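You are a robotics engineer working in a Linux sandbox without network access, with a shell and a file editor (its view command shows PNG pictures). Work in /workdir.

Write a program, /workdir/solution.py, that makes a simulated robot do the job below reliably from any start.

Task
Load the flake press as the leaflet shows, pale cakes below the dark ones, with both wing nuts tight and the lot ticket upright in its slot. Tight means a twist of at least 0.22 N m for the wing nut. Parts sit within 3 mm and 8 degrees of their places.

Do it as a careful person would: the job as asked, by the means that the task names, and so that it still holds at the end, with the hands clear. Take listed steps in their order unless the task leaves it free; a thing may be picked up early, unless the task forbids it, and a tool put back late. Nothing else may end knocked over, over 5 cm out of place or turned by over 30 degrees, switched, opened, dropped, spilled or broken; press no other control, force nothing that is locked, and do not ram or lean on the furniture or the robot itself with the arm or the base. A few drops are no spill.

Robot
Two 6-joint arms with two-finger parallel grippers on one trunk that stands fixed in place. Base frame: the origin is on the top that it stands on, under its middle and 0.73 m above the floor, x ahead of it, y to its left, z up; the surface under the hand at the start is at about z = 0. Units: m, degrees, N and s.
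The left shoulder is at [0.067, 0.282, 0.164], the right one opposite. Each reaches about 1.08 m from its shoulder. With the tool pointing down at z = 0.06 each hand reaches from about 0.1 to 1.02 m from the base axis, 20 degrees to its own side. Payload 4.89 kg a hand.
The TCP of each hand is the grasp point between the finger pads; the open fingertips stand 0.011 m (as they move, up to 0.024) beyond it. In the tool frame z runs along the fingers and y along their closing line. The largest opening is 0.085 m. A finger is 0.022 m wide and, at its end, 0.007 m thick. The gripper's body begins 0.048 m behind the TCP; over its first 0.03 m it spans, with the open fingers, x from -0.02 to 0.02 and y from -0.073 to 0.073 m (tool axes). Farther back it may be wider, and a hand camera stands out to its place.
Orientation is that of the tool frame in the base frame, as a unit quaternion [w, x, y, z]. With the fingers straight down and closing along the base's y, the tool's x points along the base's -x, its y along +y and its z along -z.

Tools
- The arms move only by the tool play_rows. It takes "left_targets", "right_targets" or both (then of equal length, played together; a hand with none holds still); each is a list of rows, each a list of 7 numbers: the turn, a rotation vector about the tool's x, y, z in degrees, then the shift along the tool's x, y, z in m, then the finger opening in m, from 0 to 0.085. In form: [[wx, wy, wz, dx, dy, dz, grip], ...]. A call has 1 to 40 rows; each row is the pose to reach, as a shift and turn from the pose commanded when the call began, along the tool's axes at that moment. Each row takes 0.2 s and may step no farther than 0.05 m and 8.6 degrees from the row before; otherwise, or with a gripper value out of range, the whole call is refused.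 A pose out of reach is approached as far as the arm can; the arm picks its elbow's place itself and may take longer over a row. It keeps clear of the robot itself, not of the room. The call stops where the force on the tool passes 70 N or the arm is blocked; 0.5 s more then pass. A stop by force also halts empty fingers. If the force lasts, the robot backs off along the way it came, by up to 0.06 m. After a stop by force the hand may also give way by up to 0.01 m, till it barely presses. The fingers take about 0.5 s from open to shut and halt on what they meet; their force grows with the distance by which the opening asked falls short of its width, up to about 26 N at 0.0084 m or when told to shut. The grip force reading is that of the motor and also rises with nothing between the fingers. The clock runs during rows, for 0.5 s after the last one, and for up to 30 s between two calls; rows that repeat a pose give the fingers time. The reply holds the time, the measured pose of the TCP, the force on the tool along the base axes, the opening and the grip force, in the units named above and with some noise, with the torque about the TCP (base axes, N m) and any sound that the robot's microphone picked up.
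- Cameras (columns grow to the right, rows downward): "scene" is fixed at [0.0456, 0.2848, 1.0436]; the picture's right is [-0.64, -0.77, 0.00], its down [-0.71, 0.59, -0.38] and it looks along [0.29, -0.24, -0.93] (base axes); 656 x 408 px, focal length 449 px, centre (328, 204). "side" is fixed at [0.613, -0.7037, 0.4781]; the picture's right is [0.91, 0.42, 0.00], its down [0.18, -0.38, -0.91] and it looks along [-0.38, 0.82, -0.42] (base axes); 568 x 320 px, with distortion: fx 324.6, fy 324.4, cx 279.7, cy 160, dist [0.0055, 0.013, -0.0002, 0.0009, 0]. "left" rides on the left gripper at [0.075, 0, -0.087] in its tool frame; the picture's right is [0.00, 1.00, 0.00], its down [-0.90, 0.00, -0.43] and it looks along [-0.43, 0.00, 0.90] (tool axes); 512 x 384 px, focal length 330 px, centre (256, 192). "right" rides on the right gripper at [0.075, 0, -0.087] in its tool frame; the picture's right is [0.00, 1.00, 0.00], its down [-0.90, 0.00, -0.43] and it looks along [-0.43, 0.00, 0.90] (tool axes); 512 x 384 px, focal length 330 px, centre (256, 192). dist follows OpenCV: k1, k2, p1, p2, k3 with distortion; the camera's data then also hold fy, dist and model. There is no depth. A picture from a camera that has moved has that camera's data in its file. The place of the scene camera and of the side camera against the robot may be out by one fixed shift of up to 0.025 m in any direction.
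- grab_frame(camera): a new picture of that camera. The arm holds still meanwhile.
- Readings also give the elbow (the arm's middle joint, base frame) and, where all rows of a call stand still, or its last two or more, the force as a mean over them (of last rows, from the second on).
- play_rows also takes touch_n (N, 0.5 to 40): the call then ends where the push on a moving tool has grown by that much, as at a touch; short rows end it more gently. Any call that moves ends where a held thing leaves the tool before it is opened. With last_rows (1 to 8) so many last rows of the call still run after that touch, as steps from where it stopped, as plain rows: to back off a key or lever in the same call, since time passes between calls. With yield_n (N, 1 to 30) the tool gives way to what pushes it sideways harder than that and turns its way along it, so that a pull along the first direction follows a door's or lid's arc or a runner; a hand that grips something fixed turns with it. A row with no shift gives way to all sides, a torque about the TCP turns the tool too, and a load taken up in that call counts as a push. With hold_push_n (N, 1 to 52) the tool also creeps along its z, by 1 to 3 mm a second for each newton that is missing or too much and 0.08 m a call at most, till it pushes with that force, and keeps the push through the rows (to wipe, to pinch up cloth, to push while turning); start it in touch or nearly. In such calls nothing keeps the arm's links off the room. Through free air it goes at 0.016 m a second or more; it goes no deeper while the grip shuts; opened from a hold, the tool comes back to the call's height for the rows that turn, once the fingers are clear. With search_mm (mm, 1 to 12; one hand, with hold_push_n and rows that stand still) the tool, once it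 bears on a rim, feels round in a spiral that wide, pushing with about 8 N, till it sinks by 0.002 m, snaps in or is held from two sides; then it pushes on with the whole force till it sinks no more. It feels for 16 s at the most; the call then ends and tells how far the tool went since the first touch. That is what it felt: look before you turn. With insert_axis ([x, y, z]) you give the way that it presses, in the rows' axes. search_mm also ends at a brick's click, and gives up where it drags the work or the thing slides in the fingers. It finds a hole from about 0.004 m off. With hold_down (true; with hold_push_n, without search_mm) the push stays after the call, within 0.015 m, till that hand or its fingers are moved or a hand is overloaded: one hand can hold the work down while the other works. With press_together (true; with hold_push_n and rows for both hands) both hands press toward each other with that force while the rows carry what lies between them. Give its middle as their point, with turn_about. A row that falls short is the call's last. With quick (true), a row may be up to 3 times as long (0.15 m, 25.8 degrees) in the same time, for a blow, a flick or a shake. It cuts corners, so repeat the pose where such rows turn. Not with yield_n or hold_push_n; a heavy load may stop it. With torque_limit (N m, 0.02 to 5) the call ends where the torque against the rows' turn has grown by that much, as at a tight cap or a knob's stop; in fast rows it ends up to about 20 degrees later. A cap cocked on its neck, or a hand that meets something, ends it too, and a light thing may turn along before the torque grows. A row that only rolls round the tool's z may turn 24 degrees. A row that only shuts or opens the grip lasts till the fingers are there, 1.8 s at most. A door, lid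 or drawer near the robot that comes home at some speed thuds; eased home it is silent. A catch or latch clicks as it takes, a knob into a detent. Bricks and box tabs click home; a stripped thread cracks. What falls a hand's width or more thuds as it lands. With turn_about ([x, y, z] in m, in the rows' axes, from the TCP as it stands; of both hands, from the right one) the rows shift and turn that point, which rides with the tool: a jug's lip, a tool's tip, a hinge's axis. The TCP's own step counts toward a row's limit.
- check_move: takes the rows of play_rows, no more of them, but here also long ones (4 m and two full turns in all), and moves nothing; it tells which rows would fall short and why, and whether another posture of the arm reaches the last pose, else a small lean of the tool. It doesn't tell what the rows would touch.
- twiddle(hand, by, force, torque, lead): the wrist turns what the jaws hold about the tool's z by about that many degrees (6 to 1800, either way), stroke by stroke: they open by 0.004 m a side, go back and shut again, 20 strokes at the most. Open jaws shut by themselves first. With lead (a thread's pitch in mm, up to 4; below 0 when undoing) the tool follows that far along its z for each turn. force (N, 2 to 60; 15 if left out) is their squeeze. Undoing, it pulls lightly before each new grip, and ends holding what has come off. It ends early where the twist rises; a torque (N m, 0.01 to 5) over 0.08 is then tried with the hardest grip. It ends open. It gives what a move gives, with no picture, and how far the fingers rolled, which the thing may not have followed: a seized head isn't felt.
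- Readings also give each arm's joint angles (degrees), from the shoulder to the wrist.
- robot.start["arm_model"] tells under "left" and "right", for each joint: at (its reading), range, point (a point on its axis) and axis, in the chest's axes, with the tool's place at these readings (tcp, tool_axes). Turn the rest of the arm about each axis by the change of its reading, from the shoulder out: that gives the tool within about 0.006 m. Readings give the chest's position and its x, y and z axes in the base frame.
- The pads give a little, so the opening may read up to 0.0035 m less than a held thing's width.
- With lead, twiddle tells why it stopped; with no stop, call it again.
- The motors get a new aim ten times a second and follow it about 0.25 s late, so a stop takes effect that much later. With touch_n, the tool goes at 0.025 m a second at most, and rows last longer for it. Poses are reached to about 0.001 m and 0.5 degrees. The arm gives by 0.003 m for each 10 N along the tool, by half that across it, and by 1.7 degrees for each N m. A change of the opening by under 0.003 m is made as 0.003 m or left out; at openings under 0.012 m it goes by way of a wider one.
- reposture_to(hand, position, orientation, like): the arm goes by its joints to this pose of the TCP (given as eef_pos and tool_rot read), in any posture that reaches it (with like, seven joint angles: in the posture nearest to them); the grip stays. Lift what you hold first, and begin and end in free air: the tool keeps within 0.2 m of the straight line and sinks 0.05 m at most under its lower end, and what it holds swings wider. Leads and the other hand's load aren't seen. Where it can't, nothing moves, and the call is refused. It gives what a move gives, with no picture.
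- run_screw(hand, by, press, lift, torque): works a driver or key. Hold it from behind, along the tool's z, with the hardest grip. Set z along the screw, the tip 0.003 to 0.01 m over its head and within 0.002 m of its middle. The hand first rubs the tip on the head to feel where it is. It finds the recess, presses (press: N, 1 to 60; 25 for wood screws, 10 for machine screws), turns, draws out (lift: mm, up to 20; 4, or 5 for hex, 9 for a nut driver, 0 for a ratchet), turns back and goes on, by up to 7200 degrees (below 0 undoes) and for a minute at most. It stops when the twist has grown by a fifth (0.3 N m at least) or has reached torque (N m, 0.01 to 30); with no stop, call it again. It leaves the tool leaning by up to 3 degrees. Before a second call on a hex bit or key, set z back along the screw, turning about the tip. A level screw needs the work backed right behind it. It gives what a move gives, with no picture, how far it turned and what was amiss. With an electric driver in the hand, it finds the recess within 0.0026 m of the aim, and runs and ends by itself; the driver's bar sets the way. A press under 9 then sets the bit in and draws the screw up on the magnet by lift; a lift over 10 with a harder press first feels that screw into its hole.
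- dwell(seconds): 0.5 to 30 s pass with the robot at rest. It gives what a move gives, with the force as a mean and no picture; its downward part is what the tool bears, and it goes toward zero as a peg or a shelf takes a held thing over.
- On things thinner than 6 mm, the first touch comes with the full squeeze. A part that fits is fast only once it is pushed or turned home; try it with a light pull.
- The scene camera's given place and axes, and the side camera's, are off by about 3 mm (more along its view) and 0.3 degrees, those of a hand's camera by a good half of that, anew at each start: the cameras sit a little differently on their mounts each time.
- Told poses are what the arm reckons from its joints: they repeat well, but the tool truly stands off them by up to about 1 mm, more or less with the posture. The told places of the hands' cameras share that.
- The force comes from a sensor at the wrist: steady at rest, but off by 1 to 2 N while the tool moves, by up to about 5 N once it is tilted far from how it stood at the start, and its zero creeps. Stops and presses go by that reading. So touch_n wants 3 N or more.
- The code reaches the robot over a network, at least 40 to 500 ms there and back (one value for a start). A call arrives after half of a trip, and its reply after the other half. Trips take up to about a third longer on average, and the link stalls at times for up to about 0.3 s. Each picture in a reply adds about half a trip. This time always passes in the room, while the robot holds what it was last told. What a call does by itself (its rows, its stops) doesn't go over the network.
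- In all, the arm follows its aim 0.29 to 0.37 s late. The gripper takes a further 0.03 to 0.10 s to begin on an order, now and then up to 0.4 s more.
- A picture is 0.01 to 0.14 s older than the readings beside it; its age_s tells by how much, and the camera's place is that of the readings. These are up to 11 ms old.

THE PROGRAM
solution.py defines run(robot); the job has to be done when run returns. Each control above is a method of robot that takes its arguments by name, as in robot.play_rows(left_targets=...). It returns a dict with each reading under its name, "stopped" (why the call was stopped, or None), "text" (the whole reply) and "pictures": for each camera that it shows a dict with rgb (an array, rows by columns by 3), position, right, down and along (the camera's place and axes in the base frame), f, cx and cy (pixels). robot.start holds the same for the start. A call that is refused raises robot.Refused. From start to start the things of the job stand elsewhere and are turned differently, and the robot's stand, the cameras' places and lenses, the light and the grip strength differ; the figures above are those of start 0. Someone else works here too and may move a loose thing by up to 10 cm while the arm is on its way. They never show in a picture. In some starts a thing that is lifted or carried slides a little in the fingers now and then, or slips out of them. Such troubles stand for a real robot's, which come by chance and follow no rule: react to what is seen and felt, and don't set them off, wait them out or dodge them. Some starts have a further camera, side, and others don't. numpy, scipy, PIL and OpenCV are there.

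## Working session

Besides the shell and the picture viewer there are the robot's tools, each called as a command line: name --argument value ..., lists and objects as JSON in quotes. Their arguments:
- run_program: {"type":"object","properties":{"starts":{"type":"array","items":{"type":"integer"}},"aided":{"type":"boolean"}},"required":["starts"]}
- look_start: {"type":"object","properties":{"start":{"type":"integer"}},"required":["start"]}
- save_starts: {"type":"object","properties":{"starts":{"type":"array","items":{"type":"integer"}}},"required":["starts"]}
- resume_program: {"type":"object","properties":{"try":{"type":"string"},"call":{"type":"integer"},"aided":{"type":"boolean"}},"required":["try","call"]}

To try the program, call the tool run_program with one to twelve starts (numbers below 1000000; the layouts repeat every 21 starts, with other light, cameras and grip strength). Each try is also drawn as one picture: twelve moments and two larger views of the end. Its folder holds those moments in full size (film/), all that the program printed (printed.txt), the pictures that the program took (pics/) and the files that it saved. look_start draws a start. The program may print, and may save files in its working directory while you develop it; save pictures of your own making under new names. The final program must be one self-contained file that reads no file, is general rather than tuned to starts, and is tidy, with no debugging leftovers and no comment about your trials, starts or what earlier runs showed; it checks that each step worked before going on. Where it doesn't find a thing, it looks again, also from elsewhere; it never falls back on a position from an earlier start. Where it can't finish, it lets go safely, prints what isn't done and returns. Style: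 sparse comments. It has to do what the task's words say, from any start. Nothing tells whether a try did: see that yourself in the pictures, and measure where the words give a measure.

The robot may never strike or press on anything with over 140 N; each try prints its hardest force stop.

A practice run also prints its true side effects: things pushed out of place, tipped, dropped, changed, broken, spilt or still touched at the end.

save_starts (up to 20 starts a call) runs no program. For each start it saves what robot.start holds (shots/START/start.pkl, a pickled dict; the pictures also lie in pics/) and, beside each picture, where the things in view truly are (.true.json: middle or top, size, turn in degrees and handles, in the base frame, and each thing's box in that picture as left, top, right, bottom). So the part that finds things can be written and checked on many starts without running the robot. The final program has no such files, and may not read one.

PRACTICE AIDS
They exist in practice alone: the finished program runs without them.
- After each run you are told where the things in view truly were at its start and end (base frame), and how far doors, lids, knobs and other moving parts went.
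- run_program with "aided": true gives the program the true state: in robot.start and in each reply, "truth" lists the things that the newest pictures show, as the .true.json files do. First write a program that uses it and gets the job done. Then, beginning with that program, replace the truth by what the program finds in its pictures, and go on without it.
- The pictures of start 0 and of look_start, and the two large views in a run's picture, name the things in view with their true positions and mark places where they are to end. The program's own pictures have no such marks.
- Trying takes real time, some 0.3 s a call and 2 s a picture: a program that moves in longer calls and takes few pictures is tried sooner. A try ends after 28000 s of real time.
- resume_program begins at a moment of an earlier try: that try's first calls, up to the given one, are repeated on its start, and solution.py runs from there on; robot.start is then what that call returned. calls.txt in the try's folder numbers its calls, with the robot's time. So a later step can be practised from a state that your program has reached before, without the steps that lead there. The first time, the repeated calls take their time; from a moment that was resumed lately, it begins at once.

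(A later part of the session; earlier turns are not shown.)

```bash
cd /workdir && sed -n 1,435p solution.py
```

```text
"""Load the flake press: cakes, plates, followers, yoke, springs, wing nuts and the lot ticket."""
import contextlib
import itertools
from collections import namedtuple
from functools import lru_cache

import cv2
import numpy as np
from numpy.linalg import inv, norm
from scipy.spatial import ConvexHull
from scipy.spatial.transform import Rotation

MM = 0.001
X, Y, Z = np.eye(3)


class Setback(Exception):
    """A step didn't work; the job goes on after a fresh look."""


# ---------------------------------------------------------------- poses

def pose(p=(0, 0, 0), R=np.eye(3)):
    T = np.eye(4)
    T[:3, :3], T[:3, 3] = R, p
    return T


def shift(x=0, y=0, z=0):
    return pose((x, y, z))


def turn(axis, degrees):
    return pose(R=Rotation.from_rotvec(np.radians(degrees) * axis).as_matrix())


def twist(v):
    return pose(v[:3], Rotation.from_rotvec(v[3:]).as_matrix())


def untwist(T):
    return np.concatenate([T[:3, 3], Rotation.from_matrix(T[:3, :3]).as_rotvec()])


def carry(T, points):
    return np.asarray(points) @ T[:3, :3].T + T[:3, 3]


def unit(v):
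    return v / max(norm(v), 1e-12)


def angle(a, b):
    return np.degrees(np.arccos(np.clip(unit(a) @ unit(b), -1, 1)))


def heading(v):
    return np.degrees(np.arctan2(v[1], v[0]))


def wrap(degrees):
    return (degrees + 180) % 360 - 180


def swing(a, b):
    return unit(np.cross(a, b)) * angle(a, b)


def apart(A, B):
    return norm(A[:3, 3] - B[:3, 3])


def turned(A, B):
    return np.degrees(np.arccos(np.clip((np.trace(A[:3, :3].T @ B[:3, :3]) - 1) / 2, -1, 1)))


DOWN = turn(Y, 180)


def pointing(p, yaw, pitch=0):
    return pose(p) @ turn(Z, yaw) @ DOWN @ turn(Y, pitch)


def segment_distance(points, a, b):
    t = np.clip((points - a) @ (b - a) / ((b - a) @ (b - a)), 0, 1)
    return norm(points - a - t[:, None] * (b - a), axis=1).min()


# ---------------------------------------------------------------- shapes, drawn in mm

def box(xs, ys, zs):
    return np.array(list(itertools.product(xs, ys, zs)), float)


def brick(x, y, z):
    return box((-x / 2, x / 2), (-y / 2, y / 2), (-z / 2, z / 2))


def circle(radius, z, x=0):
    a = np.linspace(0, 2 * np.pi, 24, endpoint=False)
    return np.column_stack([x + radius * np.cos(a), radius * np.sin(a), np.full(24, z)])


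def cylinder(radius, z0, z1, x=0):
    return np.vstack([circle(radius, z0, x), circle(radius, z1, x)])


class Shape:
    """A union of convex solids, with the outlines of its holes as (polygon, face normal)."""

    def __init__(self, solids, holes=(), step=2.0):
        self.solids = [s * MM for s in solids]
        self.corners = np.vstack(self.solids)
        self.size = np.ptp(self.corners, axis=0)
        self.faces, edges, skin = [], [], []
        for solid in self.solids:
            hull = ConvexHull(solid)
            self.faces.append(np.unique(hull.equations.round(6), axis=0))
            for i, corners in enumerate(hull.simplices):
                a, b, c = solid[corners]
                count = int(max(norm(b - a), norm(c - a)) / (3 * MM)) + 2
                u, v = np.mgrid[0:1:count * 1j, 0:1:count * 1j].reshape(2, -1, 1)
                skin.append((a + u * (b - a) + v * (c - a))[(u + v <= 1.001)[:, 0]])
                for k, j in enumerate(hull.neighbors[i]):
                    n, m = hull.equations[i, :3], hull.equations[j, :3]
                    if i < j and n @ m < 0.9999:
                        edges.append((*solid[np.delete(corners, k)], n, m))
        for outline, normal in holes:
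            edges += [(a * MM, b * MM, normal, normal) for a, b in zip(outline, np.roll(outline, 1, axis=0))]
        skin = np.vstack(skin)
        self.skin = skin[np.unique((skin / (3 * MM)).round(), axis=0, return_index=True)[1]]
        samples = []
        for a, b, n, m in edges:
            count = max(1, round(norm(b - a) / (step * MM)))
            samples += [(a + (b - a) * (k + 0.5) / count, unit(b - a), n, m) for k in range(count)]
        self.points, self.tangents, self.left, self.right = np.array(samples).transpose(1, 0, 2)
        fold = (self.left * self.right).sum(1)
        self.crisp = (fold < 0.8) | (fold > 0.99999)

    def hides(self, points, eye):
        hidden = np.zeros(len(points), bool)
        for faces in self.faces:
            depth = points @ faces[:, :3].T + faces[:, 3] + 0.15 * MM
            rate = (eye - points) @ faces[:, :3].T
            with np.errstate(divide='ignore', invalid='ignore'):
                t = -depth / rate
            hidden |= np.where(rate < 0, t, 0).max(1).clip(0) < np.where(rate >= 0, t, 1).min(1).clip(None, 1)
        return hidden


BED_TOP, GUIDE_TOP, STUD_TOP, SLOT_TOP, TICKET_TOP, BOARD_TOP = 18, 63, 131, 30, 68, 11
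POCKET_X, STUD_X, SLOT_Y = 36.2, 89.2, -37.6


def press_solids():
    solids = [box((-104.2, 104.2), (-44.6, 44.6), (0, BED_TOP)),
              box((-18.7, 18.7), (SLOT_Y - 5.3, SLOT_Y + 5.3), (BED_TOP, SLOT_TOP))]
    section = ((27.3, BED_TOP), (29.8, BED_TOP), (29.8, GUIDE_TOP), (29.4, GUIDE_TOP), (27.3, GUIDE_TOP - 6))
    wall = np.array([(across, along, z) for across, z in section for along in (15, 29.8)])
    for end in (-1, 1):
        solids.append(np.vstack([cylinder(4, BED_TOP, STUD_TOP - 2, end * STUD_X), circle(3, STUD_TOP, end * STUD_X)]))
        for sx, sy, order in itertools.product((-1, 1), (-1, 1), ([0, 1, 2], [1, 0, 2])):
            solids.append(wall[:, order] * (sx, sy, 1) + (end * POCKET_X, 0, 0))
    return solids


def nut_solids():
    outline = ((8, 2.7), (17.2, 7.7), (20, 16.3), (17.1, 21), (11.1, 20.2), (7.6, 10))
    wing = np.array([(x, y, z - 10.5) for x, z in outline for y in (-1.9, 1.9)])
    return [cylinder(9, -10.5, -0.5), wing, wing * (-1, 1, 1)]


CAKE = Shape([brick(50, 50, 16)])
SHAPES = {
    'pale cake': CAKE,
    'dark cake': CAKE,
    'parting plate': Shape([np.vstack([box((-25, 25), (-25, 25), [2.5]), brick(34, 34, 5)])]),  # only its top shows
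    'follower block': Shape([brick(50, 50, 28)]),
    'yoke bar': Shape([brick(208, 28, 12)],
                      [(circle(4.9, 6 * s, STUD_X * end), Z * s) for s in (-1, 1) for end in (-1, 1)], step=3),
    'die spring': Shape([cylinder(9, -13, 13)], [(circle(5.4, 13 * s), Z * s) for s in (-1, 1)]),
    'wing nut': Shape(nut_solids(), [(circle(4, -0.5), Z), (circle(4, -10.5), -Z)], step=1.5),
    'lot ticket': Shape([brick(30, 4, 50)]),
}
PRESS = Shape(press_solids(), [(box((-16.5, 16.5), (SLOT_Y - 3.2, SLOT_Y + 3.2), [SLOT_TOP])[[0, 1, 3, 2]], Z)], step=4)


# ---------------------------------------------------------------- the arms

OPEN = 0.085
CLOTH_TOP = 0.055  # what passes lower than this may catch a crumpled cloth
CAMERA = shift(0.075, 0, -0.087) @ turn(Y, -25.5) @ turn(Z, 90)


def fingertip(gap):
    return np.sqrt(0.0575 ** 2 - (gap / 2 - 0.0055) ** 2) - 0.033


@lru_cache(None)
def hand_boxes(gap_mm):
    """The gripper in its tool frame as boxes (low corner, high corner); the pads come first."""
    h, tip = gap_mm / 2, fingertip(gap_mm * MM) / MM
    wide = 63 + 0.26 * h
    finger = [(11, h, h + 7.5, tip - 38, tip), (8, h + 7, h + 13.5, tip - 40, tip - 6),
              (14.5, h - 1, h + 33, tip - 60, tip - 39), (19, h / 2, (h + 33 + wide) / 2 + 4, tip - 78, tip - 60)]
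    boxes = [((-w, min(s * a, s * b), z0), (w, max(s * a, s * b), z1)) for w, a, b, z0, z1 in finger for s in (-1, 1)]
    boxes += [((-20, -wide, -100), (20, wide, tip - 78)), ((-38, -38, -200), (38, 38, -100)),
              ((-56, -18, -122), (-35, 18, -84)), ((37, -8, -128), (70, 8, -103)),
              ((62, -16, -119), (70, 16, -90)), ((70, -16, -119), (101, 16, -81))]
    return np.array(boxes) * MM


def hand_corners(gap):
    boxes = hand_boxes(round(gap / MM))
    picks = np.array(list(itertools.product((0, 1), repeat=3)))
    return boxes[:, picks, np.arange(3)]


def box_distance(points, boxes):
    beyond = np.abs(points[:, None] - boxes.mean(1)) - np.ptp(boxes, axis=1) / 2
    return (norm(beyond.clip(0), axis=2) + beyond.max(2).clip(None, 0)).min(1)


class Hand:
    def __init__(self, robot, side):
        self.robot, self.side = robot, side
        self.sign = 1 if side == 'left' else -1
        self.shoulder = np.add(robot.start['arm_model'][side]['point'][0], robot.start['chest position'])
        self.home = pointing((0.45, 0.45 * self.sign, 0.36), 0)
        self.mount, self.calibrated, self.cast = np.eye(4), False, None
        self.load = self.width = self.taken_at = None
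        self.read(robot.start)
        self.aim = self.T
        self.grip = min(self.gap, OPEN)

    def read(self, reply):
        w, *xyz = reply[self.side + '_tool_rot']
        self.T = pose(reply[self.side + '_eef_pos'], Rotation.from_quat([*xyz, w]).as_matrix())
        self.gap = reply[self.side + '_finger_gap']
        self.torque = np.array(reply[self.side + '_wrist_torque'])
        self.reply = reply

    def posture(self, T):
        """For a tool pose: the room left to the robot's own body, the wrist's roll, and the wrist's links."""
        wrist = carry(T, -0.242 * Z)
        away = wrist - self.shoulder
        if norm(away[:2]) < 0.15:
            return -1, 0, None
        bearing = np.arctan2(away[1], away[0]) + self.sign * np.arcsin(0.1337 / norm(away[:2]))
        out = np.array([np.cos(bearing), np.sin(bearing), 0])
        across = np.cross(Z, out)
        link = unit(np.cross(T[:3, 2], across))
        knuckle = wrist - 0.0997 * link
        u, h = (knuckle - self.shoulder) @ out, knuckle[2] - self.shoulder[2]
        cosine = (u * u + h * h - 0.4265 ** 2 - 0.392 ** 2) / (2 * 0.4265 * 0.392)
        if not -0.928 < cosine < 0.97 or abs(T[:3, 2] @ across) > 0.94:
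            return -1, 0, None
        bend = np.arccos(cosine)
        lift = np.arctan2(u, h) - np.arctan2(0.392 * np.sin(bend), 0.4265 + 0.392 * cosine)
        roll = np.degrees(np.arctan2(-T[:3, 1] @ link, -T[:3, 0] @ link))
        if abs(roll) > 173 or np.degrees(lift + bend + np.arctan2(link[2], link @ out)) > 265:
            return -1, roll, None
        joint = self.shoulder - self.sign * 0.138 * across
        elbow = joint + 0.4265 * (np.sin(lift) * out + np.cos(lift) * Z)
        rim = carry(T, [(0, s * y, z) for s in (-1, 1) for y, z in ((0.045, 0.01), (0.065, -0.04), (0.065, -0.09))]
                    + [(0.085, 0, -0.095), (-0.05, 0, -0.1)])
        axis = carry(T, np.linspace(-0.06, -0.242, 5)[:, None] * Z)
        reach = np.vstack([np.linspace(joint, elbow, 6), np.linspace(elbow + self.sign * 0.13 * across, knuckle, 6)])
        room = min(segment_distance(rim, self.shoulder * (1, 1, 0), self.shoulder) - 0.11,
                   segment_distance(rim, self.shoulder, joint) - 0.1,
                   segment_distance(rim, joint, elbow) - 0.1,
                   segment_distance(axis, self.shoulder, joint) - 0.135,
                   segment_distance(axis, joint, elbow) - 0.135,
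                   segment_distance(reach[:7], 0 * Z, Z) - 0.155,
                   segment_distance(np.vstack([reach, axis]), 0 * Z, Z) - 0.12,
                   segment_distance(rim, 0 * Z, 0.08 * Z) - 0.1,
                   segment_distance(rim, 0 * Z, Z) - 0.07)
        return room, roll, ((carry(T, -0.19 * Z), wrist), (wrist, knuckle), (knuckle, reach[-3]))

    def room(self, T, obstacles, gap=None, load=None):
        """How far the arm, the hand and what it holds stay from all else, less the margins."""
        room, _, links = self.posture(T)
        if room < 0:
            return room
        gap = self.gap if gap is None else gap
        points, margins = obstacles.points, obstacles.margins
        corners = carry(T, hand_corners(gap)).reshape(-1, 3)
        room = min(0.02, (corners[:, 2] - obstacles.floor(corners)).min() - 0.8 * MM)
        for a, b in links:
            room = min(room, min(a[2], b[2]) - 0.075)
            tall = points[points[:, 2] > min(a[2], b[2]) - 0.095][::3]
            if len(tall):
                room = min(room, segment_distance(tall, a, b) - 0.075)
        local = carry(inv(T), points)
        near = (np.abs(local - (0.022, 0, -0.088)) < (0.1, 0.095, 0.133)).all(1)
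        if room > 0 and near.any():
            room = min(room, (box_distance(local[near], hand_boxes(round(gap / MM))) - margins[near]).min())
        if room > 0 and load is not None:
            half = load.shape.size / 2
            local = carry(inv(load.T), local)
            near = (np.abs(local) < half + 0.03).all(1)
            if near.any():
                room = min(room, (box_distance(local[near], np.array([[-half, half]])) - margins[near]).min())
        return room

    def lowest(self, T):
        fingers = carry(T, hand_corners(self.gap))[..., 2].min()
        return min(fingers, self.load.at(T @ self.load.T).foot) if self.load else fingers

    def line(self, A, B, fractions):
        """Poses from A to B, rolling the way that the wrist allows."""
        leans = [swing(-Z, T[:3, 2]) for T in (A, B)]
        yaws = [heading((turn(-lean, 1) @ T)[:3, 1]) - 90 for lean, T in zip(leans, (A, B))]
        change = wrap(yaws[1] - yaws[0])
        if abs(self.posture(B)[1] - self.posture(A)[1] - change) > 180:
            change -= np.copysign(360, change)
        return [pose(A[:3, 3] + t * (B - A)[:3, 3]) @ turn(leans[0] + t * (leans[1] - leans[0]), 1)
                @ pointing((0, 0, 0), yaws[0] + t * change) for t in fractions]

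    def leg(self, A, B, stride=0.045, degrees=8.0, ease=False):
        probes = self.line(A, B, np.linspace(0, 1, 5))
        count = max(apart(A, B) / stride, 4 * max(map(turned, probes, probes[1:])) / degrees, 1)
        t = np.linspace(0, 1, int(np.ceil(count * (1.5 if ease else 1))) + 1)[1:]
        return self.line(A, B, t * t * (3 - 2 * t) if ease else t)

    def rows(self, poses):
        rows, last = [], np.zeros(3)
        for T in poses:
            step = untwist(inv(self.aim) @ T)
            spin = np.degrees(step[3:])
            last = min(spin, spin - 360 * unit(spin), key=lambda v: norm(v - last))
            rows.append([*last.tolist(), *step[:3].tolist(), float(self.grip)])
        return {self.side + '_targets': rows}

    def play(self, poses, **options):
        """Run through these poses; False if a touch or a limit ended the move."""
        while poses:
            count = next((i for i, T in enumerate(poses[:40]) if i and turned(self.aim, T) > 165), 40)
            batch, poses = poses[:count], poses[count:]
            self.read(self.robot.play_rows(**self.rows(batch), **options))
            ended = self.reply['stopped'] or 'out of reach' in self.reply['text']
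            trust = 1 if ended or 'hold_push_n' in options or 'yield_n' in options else 0 if poses else 0.25
            self.aim = batch[-1] @ twist(trust * untwist(inv(batch[-1]) @ self.T))
            if ended:
                return False
            if poses and trust:
                poses = self.leg(self.aim, poses[0]) + poses[1:]
        return True

    def move(self, T, stride=0.045, **options):
        return self.play(self.leg(self.aim, T, stride, ease=not options) + [T], **options)

    def set_grip(self, opening):
        self.grip = float(np.clip(opening, 0, OPEN))
        self.play([self.aim] * 2)

    def close_on(self, width):
        """Meet a thing of this width in small steps, lest it be flipped, and shut hard only if it is there."""
        for opening in width + np.array([0.004, 0, -0.004, -0.008]):
            if opening > 0.012:
                self.set_grip(opening)
        if self.gap > width - 0.0035:
            self.set_grip(0)

    @property
    def lost_load(self):
        return self.load is not None and abs(self.gap - self.width) > min(0.004, self.width / 2)

    def release(self, spare):
        self.load = None
        self.set_grip(max(self.grip, self.gap + spare))

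    def roll(self, degrees, depth=0, pace=20, **options):
        count = int(np.ceil(abs(degrees) / pace))
        poses = [self.aim @ turn(Z, degrees * t) @ shift(z=depth * t) for t in np.linspace(0, 1, count + 1)[1:]]
        self.read(self.robot.play_rows(**self.rows(poses + poses[-1:] * 2), **options))
        self.aim = self.T if self.reply['stopped'] else poses[-1]
        return not self.reply['stopped']

    @property
    def roll_left(self):
        return self.posture(self.aim)[1] + 168

    def take_new_hold(self, back):
        """Open wider than a nut's wings, roll back if the wrist has room for it, and shut again."""
        self.set_grip(0.05)
        if self.roll_left + back < 336:
            self.roll(-back)
        self.set_grip(0)

    def route(self, goal, obstacles, then=()):
        """Waypoints to the goal that keep clear of the bench and that the robot can follow."""
        def raised(T, outward):
            p = T[:3, 3] + outward * unit((T[:3, 3] - self.shoulder) * (1, 1, 0))
            return pose((p[0], p[1], max(p[2], 0.19)), T[:3, :3])

        if min(self.posture(T)[0] for T in (goal, *then)) < 0:
            return None
        hub = pointing((0.38, 0.12 * self.sign, 0.27), 0)
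        ways = [[raised(self.aim, a), raised(goal, b)] for a, b in itertools.product((0, 0.06), repeat=2)]
        ways += [[raised(self.aim, a), hub, raised(goal, a)] for a in (0, 0.06, 0.12)]
        skims = norm((goal - self.aim)[:2, 3]) > 0.03 and min(map(self.lowest, (self.aim, goal))) < CLOTH_TOP
        ways = ways + [[]] if skims else [[]] + ways
        first = self.room(self.T, obstacles, load=self.load)
        refusals = 0
        for way in ways:
            stops = [self.aim] + [T for T in way if min(apart(T, self.aim), apart(T, goal)) > MM] + [goal]
            path = [T for A, B in zip(stops, stops[1:]) for T in self.leg(A, B, 0.02, 10)]
            rolls = [self.posture(T)[1] for T in path]
            if np.abs(np.diff(rolls)).max(initial=0) > 90:
                continue
            wanted = [min(0.015, 0.3 * apart(T, goal), min(first, 0) + 0.3 * apart(T, self.T)) for T in path]
            if any(self.room(T, obstacles, load=self.load) < least for T, least in zip(path, wanted)):
                continue
            checks = [T for A, B in zip(stops, stops[1:]) for T in self.leg(A, B, 0.12, 40)] + list(then)
            if 'every row is in reach' in self.robot.check_move(**self.rows(checks[:40]))['text']:
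                return stops
            refusals += 1
            if refusals == 3:
                break
        return None

    def follow(self, stops):
        path = [T for A, B in zip(stops, stops[1:]) for T in self.leg(A, B, ease=self.load is not None)]
        return self.play(path + [stops[-1]] * 2)

    def go(self, goal, obstacles, then=()):
        stops = self.route(goal, obstacles, then)
        return stops is not None and self.follow(stops)

    def look(self):
        return View(self.robot.grab_frame(camera=self.side)['pictures'][self.side], self)


# ---------------------------------------------------------------- seeing
```

```bash
cd /workdir && sed -n 435,1155p solution.py | cut -c1-170 | head -c 29000
```

```text
# ---------------------------------------------------------------- seeing

COLOURS = {'pale cake': 'yellow', 'wing nut': 'yellow', 'lot ticket': 'yellow', 'dark cake': 'brown', 'yoke bar': 'red',
           'die spring': 'blue', 'parting plate': 'white', 'follower block': 'white', 'press': 'steel'}
MAT_CHROMA = np.array([-0.2, -0.12])


def ramp(x, zero, one):
    return np.clip((x - zero) / (one - zero), 0, 1)


class Part:
    def __init__(self, kind, T, held=False):
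        self.kind, self.T, self.held = kind, T, held
        self.shape = PRESS if kind == 'press' else SHAPES[kind]
        self.colour = COLOURS[kind]
        self.score, self.measured, self.balked = 0, False, False

    @property
    def upright(self):
        return self.T[2, 2] > 0.85

    @property
    def on_edge(self):
        return self.kind == 'yoke bar' and abs(self.T[2, 2]) < 0.5

    @property
    def slotted(self):
        return self.kind == 'lot ticket' and self.upright

    @property
    def solids(self):
        return [carry(self.T, solid) for solid in self.shape.solids]

    @property
    def skin(self):
        return carry(self.T, self.shape.skin)

    @property
    def foot(self):
        return carry(self.T, self.shape.corners)[:, 2].min()

    def at(self, T):
        return Part(self.kind, T, self.held)

    def distance(self, points):
        half = self.shape.size / 2
        return box_distance(carry(inv(self.T), points), np.array([[-half, half]])).min()


class View:
    def __init__(self, picture, hand):
        self.hand = hand
        self.told = pose(picture['position'], np.column_stack([picture[k] for k in ('right', 'down', 'along')]))
        self.f, self.centre = picture['f'], np.array([picture['cx'], picture['cy']]) - 0.5
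        self.rgb = cv2.GaussianBlur(picture['rgb'].astype(np.float32), (0, 0), 0.7)
        light = np.log(self.rgb + 4)
        self.chroma, self.light = light[..., [0, 2]] - light[..., [1]], light[..., 1]
        self.maps = {}
        self.blind = self.cover(carry(hand.T, hand_corners(hand.gap)[:8]), 7)
        if hand.load:
            self.blind |= self.cover(hand.load.at(hand.T @ hand.load.T).solids, 10)
        if hand.cast is None:
            u, v = self.chroma[self.blind == 0].T
            green = (u < -0.08) & (v < 0.04) & (v > -0.3)
            hand.cast = np.array([np.median(u[green]), np.median(v[green])]) - MAT_CHROMA

    @property
    def T(self):
        return self.told @ self.hand.mount

    def project(self, points):
        local = carry(inv(self.T), points)
        return self.f * local[..., :2] / np.maximum(local[..., 2:], 0.01) + self.centre

    def point(self, pixel, z):
        ray = self.T[:3, :3] @ np.append((pixel - self.centre) / self.f, 1)
        return self.T[:3, 3] + ray * (z - self.T[2, 3]) / ray[2]

    def cover(self, solids, grow):
        mask = np.zeros(self.light.shape, np.uint8)
        for solid in solids:
            cv2.fillConvexPoly(mask, cv2.convexHull(self.project(solid).round().astype(np.int32)), 1)
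        return (cv2.erode if grow < 0 else cv2.dilate)(mask, np.ones((2 * abs(grow) + 1,) * 2, np.uint8))

    def sees(self, pixels, held=False):
        size = np.array(self.blind.shape[::-1])
        inside = ((pixels > 1) & (pixels < size - 2)).all(-1)
        col, row = np.moveaxis(pixels.clip(0, size - 1).round().astype(int), -1, 0)
        return inside if held else inside & (self.blind[row, col] == 0)

    def tint(self, colour):
        """How well each pixel matches a colour, from 0 to 1."""
        if colour not in self.maps:
            u, v = np.moveaxis(self.chroma - self.hand.cast, -1, 0)
            grey = ramp(np.hypot(u - 0.005, 0.75 * (v + 0.02)), 0.16, 0.08)
            glint = ramp(v + 2.5 * u, 0, -0.1) * ramp(v - 0.22 * ramp(self.light, 5.15, 5.4), -0.27, -0.37)
            self.maps[colour] = {
                'mat': lambda: ramp(u, -0.06, -0.14) * ramp(v, 0.06, -0.02),
                'wood': lambda: ramp(np.hypot(u - 0.16, 0.7 * (v + 0.29)), 0.12, 0.05),
                'yellow': lambda: np.maximum(ramp(v, -0.36, -0.56) * ramp(v + 1.6 * u, 0.08, -0.08), glint),
                'brown': lambda: ramp(u, 0.18, 0.29) * ramp(v + 1.6 * u, -0.08, 0.08) * ramp(v + 0.42 * u, 0.04, -0.04),
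                'red': lambda: ramp(u, 0.18, 0.42) * ramp(v + 0.48 * u, -0.04, 0.06),
                'blue': lambda: ramp(v, 0.05, 0.3),
                'white': lambda: grey * ramp(self.light, 4.3, 4.7),
                'steel': lambda: grey * ramp(self.light, 5.2, 4.8),
            }[colour]().astype(np.float32)
        return self.maps[colour]


def sample(image, pixels):
    pixels = pixels.astype(np.float32)
    return cv2.remap(image, pixels[..., 0], pixels[..., 1], cv2.INTER_LINEAR, borderMode=cv2.BORDER_REPLICATE)


def in_sight(part, points, view, others):
    """Which of these points of a part nothing hides from the camera."""
    world = carry(part.T, points)
    seen = view.sees(view.project(world), part.held)
    if part.slotted and not part.held:
        seen &= points[:, 2] > -0.012
    for body in (part, *others):
        if seen.any() and (body is part or near_ray(body, part, view)):
            back = inv(body.T)
            seen[seen] = ~body.shape.hides(carry(back, world[seen]), carry(back, view.T[:3, 3]))
    return seen


def near_ray(body, part, view):
    reach = (norm(body.shape.size) + norm(part.shape.size)) / 2
    return segment_distance(body.T[None, :3, 3], part.T[:3, 3], view.T[:3, 3]) < reach


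def contour(part, view, others, creases=False):
    """The part's visible edges: world points, pixels, outward normals, and which of them are on the outline."""
    shape = part.shape
    rays = carry(inv(part.T), view.T[:3, 3]) - shape.points
    left, right = (shape.left * rays).sum(1) > 0, (shape.right * rays).sum(1) > 0
    picks = np.flatnonzero((left != right) | (left & shape.crisp & creases))
    picks = picks[in_sight(part, shape.points[picks], view, others)]
    world = carry(part.T, shape.points[picks])
    pixels, ahead, outside = view.project(carry(part.T, shape.points[picks] + MM * np.array(
        [np.zeros((len(picks), 3)), shape.tangents[picks], (shape.left + shape.right)[picks]])))
    normals = (ahead - pixels)[:, ::-1] * (1, -1)
    lengths = norm(normals, axis=1)
    normals *= (np.where((normals * (outside - pixels)).sum(1) < 0, -1, 1) / (lengths + 1e-9))[:, None]
    return world, pixels, normals, (left != right)[picks], lengths * norm(world - view.T[:3, 3], axis=1) / (view.f * MM)


def edge_offsets(part, view, pixels, normals, rim, reach):
    """How far along each normal the picture's edge lies, and how clear it is."""
    step = max(0.5, reach / 8)
    ticks = np.arange(-round(reach / step) - 4, round(reach / step) + 5) * step
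    lines = pixels[:, None] + ticks[:, None] * normals[:, None]
    tint = sample(view.tint(part.colour), lines)
    total = np.cumsum(tint, axis=1)
    drop = (total[:, 3:-5] - total[:, :-8] - total[:, 7:-1] + total[:, 4:-4]) / 3
    strength = drop.clip(0)
    if reach < FINE:
        rgb = sample(view.rgb, lines)
        slope = norm(rgb[:, 5:-3] - rgb[:, 3:-5], axis=2) / (rgb.mean((1, 2))[:, None] + 30)
        strength = slope * np.where(rim[:, None], 0.15 + strength, 0.4)
    strength = strength * view.sees(lines[:, 4:-4] + 2 * normals[:, None], part.held)
    ticks = ticks[4:-4]
    best = (strength * (1 - 0.4 * (ticks / reach) ** 2)).argmax(1).clip(1, len(ticks) - 2)
    before, peak, after = np.take_along_axis(slope if reach < FINE else strength, best[:, None] + (-1, 0, 1), 1).T
    nudge = (0.5 * (before - after) / np.minimum(before - 2 * peak + after, -1e-4)).clip(-1, 1)
    clarity = np.take_along_axis(strength, best[:, None], 1)[:, 0]
    return ticks[best] + nudge * step, ramp(clarity, 0.01, 0.12) if reach < FINE else ramp(clarity, 0.15, 0.7)


FINE = 3.5
MOUNT_SPREAD = (2.0, 2.0, 2.5, 0.2, 0.2, 0.2)


def fit(part, views, spread, reaches, others=(), frame=None, calibrate=None):
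    """Pull a part's edges onto the pictures; spread is the doubt of its pose along and about the frame's axes (mm, degrees)."""
    scale = np.array(([MM] * 3 + [np.pi / 180] * 3) * 2)
    stiffness = 1 / (np.array((*spread, *MOUNT_SPREAD)) * scale) ** 2
    if calibrate is None:
        stiffness[6:] *= 1e12
    frame = pose(part.T[:3, 3]) if frame is None else frame
    start, moved = inv(frame) @ part.T, np.zeros(12)
    for reach in reaches:
        rows, offsets, weights = [np.zeros((0, 12))], [[]], [[]]
        for view in views:
            world, pixels, normals, rim, length = contour(part, view, others, reach < FINE)
            if len(world) < 4:
                continue
            offset, clarity = edge_offsets(part, view, pixels, normals, rim, reach)
            local = carry(inv(view.T), world)
            pull = np.column_stack([normals, -(normals * local[:, :2]).sum(1) / local[:, 2]]) * view.f / local[:, 2:]
            along, lever = pull @ view.T[:3, :3].T @ frame[:3, :3], carry(inv(frame), world) - moved[:3]
            rows.append(np.hstack([along, np.cross(lever, along), -pull, -np.cross(local, pull)]))
            offsets.append(offset)
            weights.append(clarity * length.clip(0, 1))
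        J, offsets, weights = np.vstack(rows), np.concatenate(offsets), np.concatenate(weights)
        if calibrate is not None:
            moved[6:] = untwist(calibrate.mount)
        noise, step = max(0.6, 0.3 * reach), np.zeros(12)
        for width in (3 * noise, 1.5 * noise, noise):
            w = 0.25 * weights / noise ** 2 / (1 + ((offsets - J @ step) / width) ** 2)
            step = np.linalg.solve(J.T @ (J * w[:, None]) + np.diag(stiffness), J.T @ (w * offsets) - stiffness * moved)
        moved += step
        part = part.at(frame @ twist(moved[:6]) @ start)
        if calibrate is not None:
            calibrate.mount = twist(moved[6:])
    part.score = match(part, views, others)
    return part


def edge_share(part, view, others=(), least=4):
    """What share of a part's visible edges the picture bears out; all of them if too few can be seen to tell."""
    _, pixels, normals, rim, length = contour(part, view, others, creases=True)
    if length.clip(0, 1).sum() < least:
        return 1
    offset, clarity = edge_offsets(part, view, pixels, normals, rim, 3)
    return np.average(clarity * ramp(np.abs(offset), 2, 1), weights=length.clip(0, 1))


def match(part, views, others=()):
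    """How well the pictures show this part here: its colour within its outline, less that just outside."""
    scores, weights = [0], [0.05]
    for view in views:
        _, pixels, normals, _, length = contour(part, view, others)
        if len(pixels) < 6:
            continue
        skin = part.shape.skin[::max(1, len(part.shape.skin) // 400)]
        inner = view.project(carry(part.T, skin[in_sight(part, skin, view, others)]))
        outer = pixels + 2.5 * normals
        own = view.cover(part.solids, 0)
        free = view.sees(outer, part.held) & (sample(own, outer[None])[0] == 0)
        if len(inner) and free.any():
            tint = view.tint(part.colour)
            lining = np.average(sample(tint, (pixels - (3 if part.shape is CAKE else 1.5) * normals)[None])[0], weights=length)
            inside = (sample(tint, inner[None]).mean() + lining) / 2
            scores.append(inside - np.average(sample(tint, outer[None, free])[0], weights=length[free]))
            weights.append(len(inner) / len(skin))
    return np.average(scores, weights=weights)


# ---------------------------------------------------------------- finding things

CELL = 0.003
CHART = np.moveaxis(np.mgrid[0.02:0.75:CELL, -0.75:0.75:CELL], 0, -1)
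BOARD_HALF = np.array([0.114, 0.114])
LEAFLET = np.array([(x, y, z) for x, z in ((0, 0), (0.193, 0.265), (0.193, 0)) for y in (-0.21, 0.21)])
LOOSE, FLAT = (15, 15, 10, 12, 12, 25), (15, 15, 0.01, 0.01, 0.01, 25)
LEVELS = (0, BOARD_TOP, BOARD_TOP + 9)


def chart(views, colour, z):
    """The bench from above at this height: 1 where it has the colour, -1 where not, 0 where unseen."""
    total, count = 0, 1e-6
    for view in views:
        pixels = view.project(np.dstack([CHART, np.full(CHART.shape[:2], z)]))
        seen = view.sees(pixels)
        total, count = total + seen * (2 * sample(view.tint(colour), pixels) - 1), count + seen
    return (total / count).astype(np.float32)


def find_patch(image, inner, outer, yaws):
    """Where the image is high in the inner rectangle and low in the rest of the outer one: (score, pose)."""
    reach = int(norm(np.abs(outer).max(0)) / CELL) + 1
    cells = np.moveaxis(np.mgrid[-reach:reach + 1, -reach:reach + 1], 0, -1) * CELL
    best = -np.inf, None
    for yaw in yaws:
        local = cells @ turn(Z, yaw)[:2, :2]
        inside, within = (ramp(np.minimum(local - low, high - local).min(2), -CELL / 2, CELL / 2) for low, high in (inner, outer))
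        kernel = inside / inside.sum() - (within - inside) / (within - inside).sum()
        scores = cv2.filter2D(image, -1, kernel, borderType=cv2.BORDER_CONSTANT) / 2
        if scores.max() > best[0]:
            best = scores.max(), shift(*CHART[np.unravel_index(scores.argmax(), scores.shape)]) @ turn(Z, yaw)
    return best


def within(T, half):
    return (np.abs((CHART - T[:2, 3]) @ T[:2, :2]) < half).all(2)


def find_leaflet(views):
    image = chart(views, 'white', 0.004) - chart(views, 'mat', 0)
    score, T = find_patch(image / 2, ((0, -0.21), (0.02, 0.21)), ((-0.02, -0.25), (0.02, 0.25)), range(-20, 21, 2))
    return carry(T, LEAFLET) if score > 0.35 else None


def find_boards(views):
    image = (chart(views, 'wood', BOARD_TOP * MM) - chart(views, 'mat', BOARD_TOP * MM)) / 2
    boards = []
    for _ in range(2):
        score, T = find_patch(image, (-BOARD_HALF, BOARD_HALF), (-BOARD_HALF - 0.012, BOARD_HALF + 0.012), range(-45, 45))
        if score > 0.35:
            boards.append(T)
            image[within(T, BOARD_HALF)] = -1
    return boards


def find_press(views):
    """The press's pose, but for which of its long sides has the slot."""
    half = PRESS.size[:2] / 2
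    score, T = find_patch(chart(views, 'steel', BED_TOP * MM), (-half, half), (-half - 0.02, half + 0.02), range(0, 180, 3))
    return T if score > 0.25 else None


def slot_darkness(press, views, others):
    line = np.linspace((-12, SLOT_Y, SLOT_TOP + 0.5), (12, SLOT_Y, SLOT_TOP + 0.5), 25) * MM
    light = [sample(view.light, view.project(carry(press.T, line))[None])[0][in_sight(press, line, view, others)]
             - np.median(view.light[view.tint('steel') > 0.5]) for view in views]
    return -np.concatenate([*light, [0]]).mean()


def resting(kind):
    """The turns in which a part may come to lie."""
    if kind == 'wing nut':
        ways = [(np.eye(4), 180), (turn(X, 122), 360)] + [(turn(X, 90) @ turn(Z, roll), 360) for roll in (-22, 22)]
    else:
        ways = [(np.eye(4), {'die spring': 1, 'yoke bar': 180, 'lot ticket': 180}.get(kind, 90)), (turn(X, 90), 180)]
    if kind == 'lot ticket':
        ways.append((turn(Y, 90), 180))
    return [turn(Z, yaw) @ R for R, span in ways for yaw in range(0, span, 10 if kind == 'yoke bar' else 30)]


def right_way_up(part):
    if part.kind != 'wing nut' and part.T[2, 2] < 0:
        part.T = part.T @ turn(X, 180)
    return part


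def print_on_top(ticket, views, others):
    """The ticket with its top at the end that bears the print."""
    lead = 0
    for view, face in itertools.product(views, (-2.05, 2.05)):
        shades = []
        for end in (1, -1):
            patch = box(np.linspace(-10, 10, 15), [face], end * np.linspace(11, 21, 11)) * MM
            seen = in_sight(Part(ticket.kind, ticket.T, True), patch, view, others)
            if seen.mean() > 0.7:
                pixels = view.project(carry(ticket.T, patch[seen]))
                shades.append((sample(view.light, pixels[None]).std(), sample(view.tint('yellow'), pixels[None]).mean()))
        if len(shades) == 2 and min(tint for _, tint in shades) > 0.6:
            lead += shades[0][0] - shades[1][0]
    return ticket if lead > -0.03 else ticket.at(ticket.T @ turn(X, 180))


def touches(part, other):
    return part.distance(other.skin) < 0.005


def settle(part, views, others):
    """Fit the part again as resting on the bench, a board or a pedestal, and level if it nearly is."""
    upward = max((s * axis for axis in part.T[:3, :3].T for s in (1, -1)), key=lambda axis: axis[2])
    slack = 7 if views[0].T[2, 3] > 0.35 else 3.5
    T = part.T
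    if angle(upward, Z) < 1.7 * slack:
        T = pose(T[:3, 3], (turn(swing(upward, Z), 1) @ T)[:3, :3])
    levels = LEVELS if part.kind == 'parting plate' else LEVELS[:2]
    drop = min((level * MM - part.at(T).foot for level in levels), key=abs)
    propped = any(touches(part, other) for other in others)
    part.score -= 0.1 if propped else 0.2 if abs(drop) < slack * MM else 0.25
    if abs(drop) < slack * MM:
        return max(part, fit(part.at(shift(z=drop) @ T), views, FLAT, (5, 3, 2, 2), others), key=lambda part: part.score)
    return part


def height_seen(colour, view, pixel, views):
    """The height at which the ray through this pixel has this colour in all views."""
    heights = np.arange(0, 0.15, 0.002)
    ray = np.array([view.point(pixel, z) for z in heights])
    agreement = np.prod([0.05 + np.where(v.sees(v.project(ray)), sample(v.tint(colour), v.project(ray)[None])[0], 0.5)
                         for v in views], axis=0)
    return np.average(heights, weights=agreement ** 2)


def recognise(kinds, view, pixels, views, others, floor):
    """The part that best explains what this view shows at one of these pixels."""
    views = [v for v in views if v.sees(v.project(view.point(pixels[0], 0.02)))]
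    reach = 8 if view.T[2, 3] > 0.35 else 14
    guesses = []
    for kind, pixel in itertools.product(kinds, pixels):
        ground = floor(view.point(pixel, 0.02)[None])[0]
        aloft = height_seen(COLOURS[kind], view, pixel, views)
        for height in [0] + [aloft] * int(aloft > ground + SHAPES[kind].size.min() / 2 + 0.012):
            tries = [Part(kind, pose(view.point(pixel, max(height, ground - Part(kind, R).foot))) @ R) for R in resting(kind)]
            tries = [fit(part, [view], FLAT, (reach, reach * 0.6), others) for part in tries]
            guesses += sorted(tries, key=lambda part: -part.score)[:7 if kind == 'wing nut' else 3]
    best = max(part.score for part in guesses)
    guesses = [fit(part, views, LOOSE, (reach, reach * 0.7, 5, 4, 3, 2, 2), others) for part in guesses if part.score > best - 0.3]
    guesses = [right_way_up(part) for part in guesses if -0.008 < part.foot < 0.14]
    guesses = [settle(part, views, others) for part in guesses]
    return max(guesses, key=lambda part: part.score + 0.04 * part.upright, default=None)


def scrutinise(part, views, others, floor):
    """The best account of a part that is seen from close by, whether it lies as was thought or tilted otherwise."""
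    def refit(T):
        return settle(right_way_up(fit(part.at(T), views, LOOSE, (14, 10, 7, 5, 4, 3, 2, 2), others)), views, others)

    def merit(seen):
        return seen.score + 0.5 * np.mean([edge_share(seen, view, others) for view in views])

    first = refit(part.T)
    if first.score > 0.7 and merit(first) > 1.05 and first.T[2, 2] > 0.99:
        return first
    rivals = [refit(first.T @ turn(axis, tilt)) for axis in (X, Y, Z) for tilt in (-22, 22)]
    for view in views:
        shown = np.argwhere(view.tint(part.colour) * view.cover(first.solids, 12) > 0.5)[:, ::-1]
        if len(shown) > 100:
            rivals.append(recognise([part.kind], view, [shown.mean(0)], views, others, floor) or first)
    best = max(rivals, key=merit)
    best = best if merit(best) > merit(first) + 0.04 else first
    return best if merit(best) > 0.66 else None


def blobs(view, mask):
    """Patches of a mask that are the size of a part or two: (rank, pixels at their middle, the patch)."""
    count, labels, stats, middles = cv2.connectedComponentsWithStats(mask)
    hidden = cv2.dilate(np.pad(view.blind, 1, constant_values=1), np.ones((7, 7), np.uint8))[1:-1, 1:-1]
    depth = cv2.distanceTransform(mask, cv2.DIST_L2, 3)
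    for i in range(1, count):
        area = stats[i, cv2.CC_STAT_AREA] * (view.T[2, 3] / view.f) ** 2
        if 0.00009 < area < 0.013 and stats[i, cv2.CC_STAT_AREA] > 20:
            patch = labels == i
            thickest = np.array(np.unravel_index((depth * patch).argmax(), mask.shape)[::-1], float)
            yield area * (0.3 if hidden[patch].any() else 1), [middles[i]] + [thickest] * int(norm(thickest - middles[i]) > 8), patch


def cloth(view):
    """Where a view from above shows more blue in one piece than two springs would."""
    blue = cv2.morphologyEx((view.tint('blue') > 0.5).astype(np.uint8), cv2.MORPH_CLOSE, np.ones((11, 11), np.uint8))
    _, labels, stats, _ = cv2.connectedComponentsWithStats(blue)
    large = stats[:, cv2.CC_STAT_AREA] * (view.T[2, 3] / view.f) ** 2 > 0.003
    return cv2.dilate(blue * large[labels], np.ones((9, 9), np.uint8))


def find_parts(views, kinds, known, floor, sure):
    """All parts of these kinds that the views show, with at least this score, besides the known ones."""
    found = []
    for colour in dict.fromkeys(COLOURS[kind] for kind in kinds):
        masks = [cv2.morphologyEx((view.tint(colour) > 0.5).astype(np.uint8), cv2.MORPH_CLOSE, np.ones((3, 3), np.uint8))
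                 * (1 - view.blind) for view in views]
        fresh = [part for part in known if part.colour == colour]
        for _ in range(30):
            for (view, mask), part in itertools.product(zip(views, masks), fresh):
                above = [solid for other in known if other.foot > part.T[2, 3] for solid in other.solids]
                mask[view.cover(part.solids, 3) > view.cover(above, -2)] = 0
            spots = [(*blob, view, mask) for view, mask in zip(views, masks) for blob in blobs(view, mask)
                     if on_bench(view.point(blob[1][0], 0.02))]
            if not spots:
                break
            _, pixels, patch, view, mask = max(spots, key=lambda spot: spot[0])
            part = recognise([k for k in kinds if COLOURS[k] == colour], view, pixels, views, known + found, floor)
            fresh = [part] if part and part.score > sure and not any(overlap(part, p) for p in known + found) else []
            found += fresh
            if not fresh:
                mask[patch] = 0
    return sorted(found, key=lambda part: -part.score)


def on_bench(point):
    return 0.04 < point[0] < 0.66 and abs(point[1]) < 0.64


def overlap(part, other):
    return other.kind != 'press' and (np.abs(carry(inv(other.T), part.T[:3, 3])) < other.shape.size / 2).all()


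def stand_under(part):
    """Points of the pedestal or the holder that a plate or the ticket is laid out on."""
    if part.kind == 'parting plate' and part.foot > (BOARD_TOP + 5) * MM:
        half, top = (13, 13), part.foot
    elif part.slotted:
        half, top = (19, 8), part.foot + 0.012
    else:
        return []
    grid = box(*(np.linspace(-h, h, 10) for h in half), [0]) * MM
    return carry(shift(*part.T[:2, 3], top) @ turn(Z, heading(part.T[:3, 0])), grid)


# ---------------------------------------------------------------- planning

STACK = ('pale cake', 'parting plate', 'dark cake', 'follower block', 'yoke bar', 'die spring', 'wing nut')
ON_STUD = ('die spring', 'wing nut')
DEPTHS = {  # how far below a part's middle the fingertips go, best first, in mm
    'pale cake': (5, 3, 1, -1, -3), 'dark cake': (6, 4, 2, 0, -2), 'parting plate': (5, 3.5, 2, 1.4),
    'follower block': (7, 3, -1, -4, -7), 'yoke bar': (4, 2.5, 1), 'die spring': (7, 4, 0, -4),
    'wing nut': (9, 8, 7, 6, 5, 4), 'lot ticket': (-15, -17.5, -19, -20.5),
}
LOWEST_TIPS = {'pale cake': 25, 'lot ticket': GUIDE_TOP + 1.5}  # any lower, and the fingers would come down on the guides
AS_IT_LAY = 200  # the cost of setting a part down without standing it up
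Grasp = namedtuple('Grasp', 'cost T width opening')
Plan = namedtuple('Plan', 'cost goal end')


class Obstacles:
    def __init__(self, groups, boards):
        self.points = np.vstack([points for points, _ in groups])
        self.margins = np.concatenate([np.full(len(points), margin) for points, margin in groups])
        self.boards = boards

    def floor(self, points):
        over = [(np.abs(carry(inv(T), points)[:, :2]) < BOARD_HALF + 0.003).all(1) for T in self.boards]
        return BOARD_TOP * MM * np.any([np.zeros(len(points)), *over], axis=0)


def seat(kind, end):
    """Where a part belongs, in the press's frame."""
    height = SHAPES[kind].size[2] / 2 + BED_TOP * MM
    if kind == 'lot ticket':
        return shift(0, SLOT_Y * MM, height)
    x = 0 if kind == 'yoke bar' else STUD_X if kind in ON_STUD else POCKET_X
    return shift(end * x * MM, 0, height + sum(SHAPES[k].size[2] for k in STACK[:STACK.index(kind)]))


def stances(kind):
    """The turns of a part that leave it standing as it should."""
    step = 15 if kind in ON_STUD else 180 if kind in ('yoke bar', 'lot ticket') else 90
    flips = (0,) if kind in ('wing nut', 'lot ticket') else (0, 180)
    return [turn(Z, yaw) @ turn(X, flip) for flip in flips for yaw in range(0, 360, step)]


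def closing_lines(part):
    x, y, z = part.T[:3, :3].T
    if part.kind in ON_STUD and not part.upright:
        lines = [unit(np.cross(z, Z))] + [z] * (part.kind == 'die spring')
    elif part.kind == 'die spring':
        lines = [np.cos(a) * x + np.sin(a) * y for a in np.radians(np.arange(0, 180, 15))]
    else:
        lines = [y] if part.slotted else [x, y, z]
    return [s * c for c in lines for s in (1, -1) if abs(c[2]) < 0.5]


def grasps(hand, part, ground, failed):
    """All the ways in which this hand can take the part where it lies, best first; those like a failed one come late."""
    found, obstacles = [], ground.obstacles
    corners = carry(part.T, part.shape.corners)
    for closing in closing_lines(part):
        width = np.ptp(corners @ closing)
        if width > 0.07:
            continue
        up = part.T[:3, 2] if part.upright else unit(Z - closing * closing[2])
        centre, depths = part.T[:3, 3], np.array(DEPTHS[part.kind]) * MM
        if part.kind == 'wing nut' and width > 0.03:  # by its wing tips
            centre = carry(part.T, 0.0058 * Z) - 0.015 * abs(part.T[2, 0]) * Z
        if part.on_edge:
            depths = [-0.003]  # leaves room under the fingers for leaning it over
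        elif not part.upright:
            deepest = min(((centre - corners) @ up).max() - 0.9 * MM, 0.009)
            depths = deepest - (np.array([0, 0.5]) if deepest < 0.004 else np.arange(5)) * MM
        pointed = part.kind in ON_STUD or part.kind == 'lot ticket' and width > 0.01
        square = pose(centre, np.column_stack([np.cross(closing, -up), closing, -up]))
        if part.kind == 'yoke bar':
            square = square @ shift(x=0.018)  # brings one of its holes under the camera
        for pitch in (0, 5, -5, 12, -12, 20, -20, 27, -27, 34, -34, 41, -41, 48, -48):
            aimed = square @ turn(Y, pitch)
            lean = angle(aimed[:3, 2], -Z)
            if lean > 52 or abs(pitch) > 20 and part.kind == 'yoke bar':
                continue
            from_behind = part.kind == 'wing nut' and angle(aimed[:3, 2], part.T[:3, 2]) < 45
            aside = pointed * (0.01 if from_behind else 0.008) * min(1, abs(pitch) / 30)  # the pads' lower corners grip
            for (i, depth), spare in itertools.product(enumerate(depths), (0.016, 0.008)):
                bite = (depth - (0.011 - aside) * abs(np.sin(np.radians(pitch)))) / np.cos(np.radians(pitch))
                T = aimed @ shift(x=aside * np.sign(pitch), z=bite - fingertip(width))
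                if hand.posture(T)[0] < 0:
                    break
                if hand.room(T, obstacles, width) < 0:
                    continue
                room = min(hand.room(T @ shift(z=-back), obstacles, width + spare) for back in (0.045, 0.025, 0.01, 0))
                if room > 0:
                    cost = 0.3 * lean + abs(pitch) + 4 * i + 6 * (spare < 0.01) + 4 * max(0, 2 - room / MM)
                    cost += 60 * sum(turned(T, other) < 20 for other in failed) + 2 * ground.brushes(T, width + spare)
                    found.append(Grasp(cost + 0.01 * abs(hand.posture(T)[1]), T, width, width + spare))
                    break
    return sorted(found, key=lambda grasp: grasp.cost)


def fitting(hand, load, width, press, ends, obstacles, bound=np.inf):
    """The best way to bring a part, held like this, to its seat."""
    best = None
    kind = load.kind
    if kind == 'wing nut' and width > 0.03:
        return None
    limit = 3 if kind == 'wing nut' else 6 if kind in STACK[:3] else 21
    for end, stance in itertools.product(ends, stances(kind)):
        goal = press @ seat(kind, end) @ stance
        tips = carry(goal @ inv(load.T), h
```

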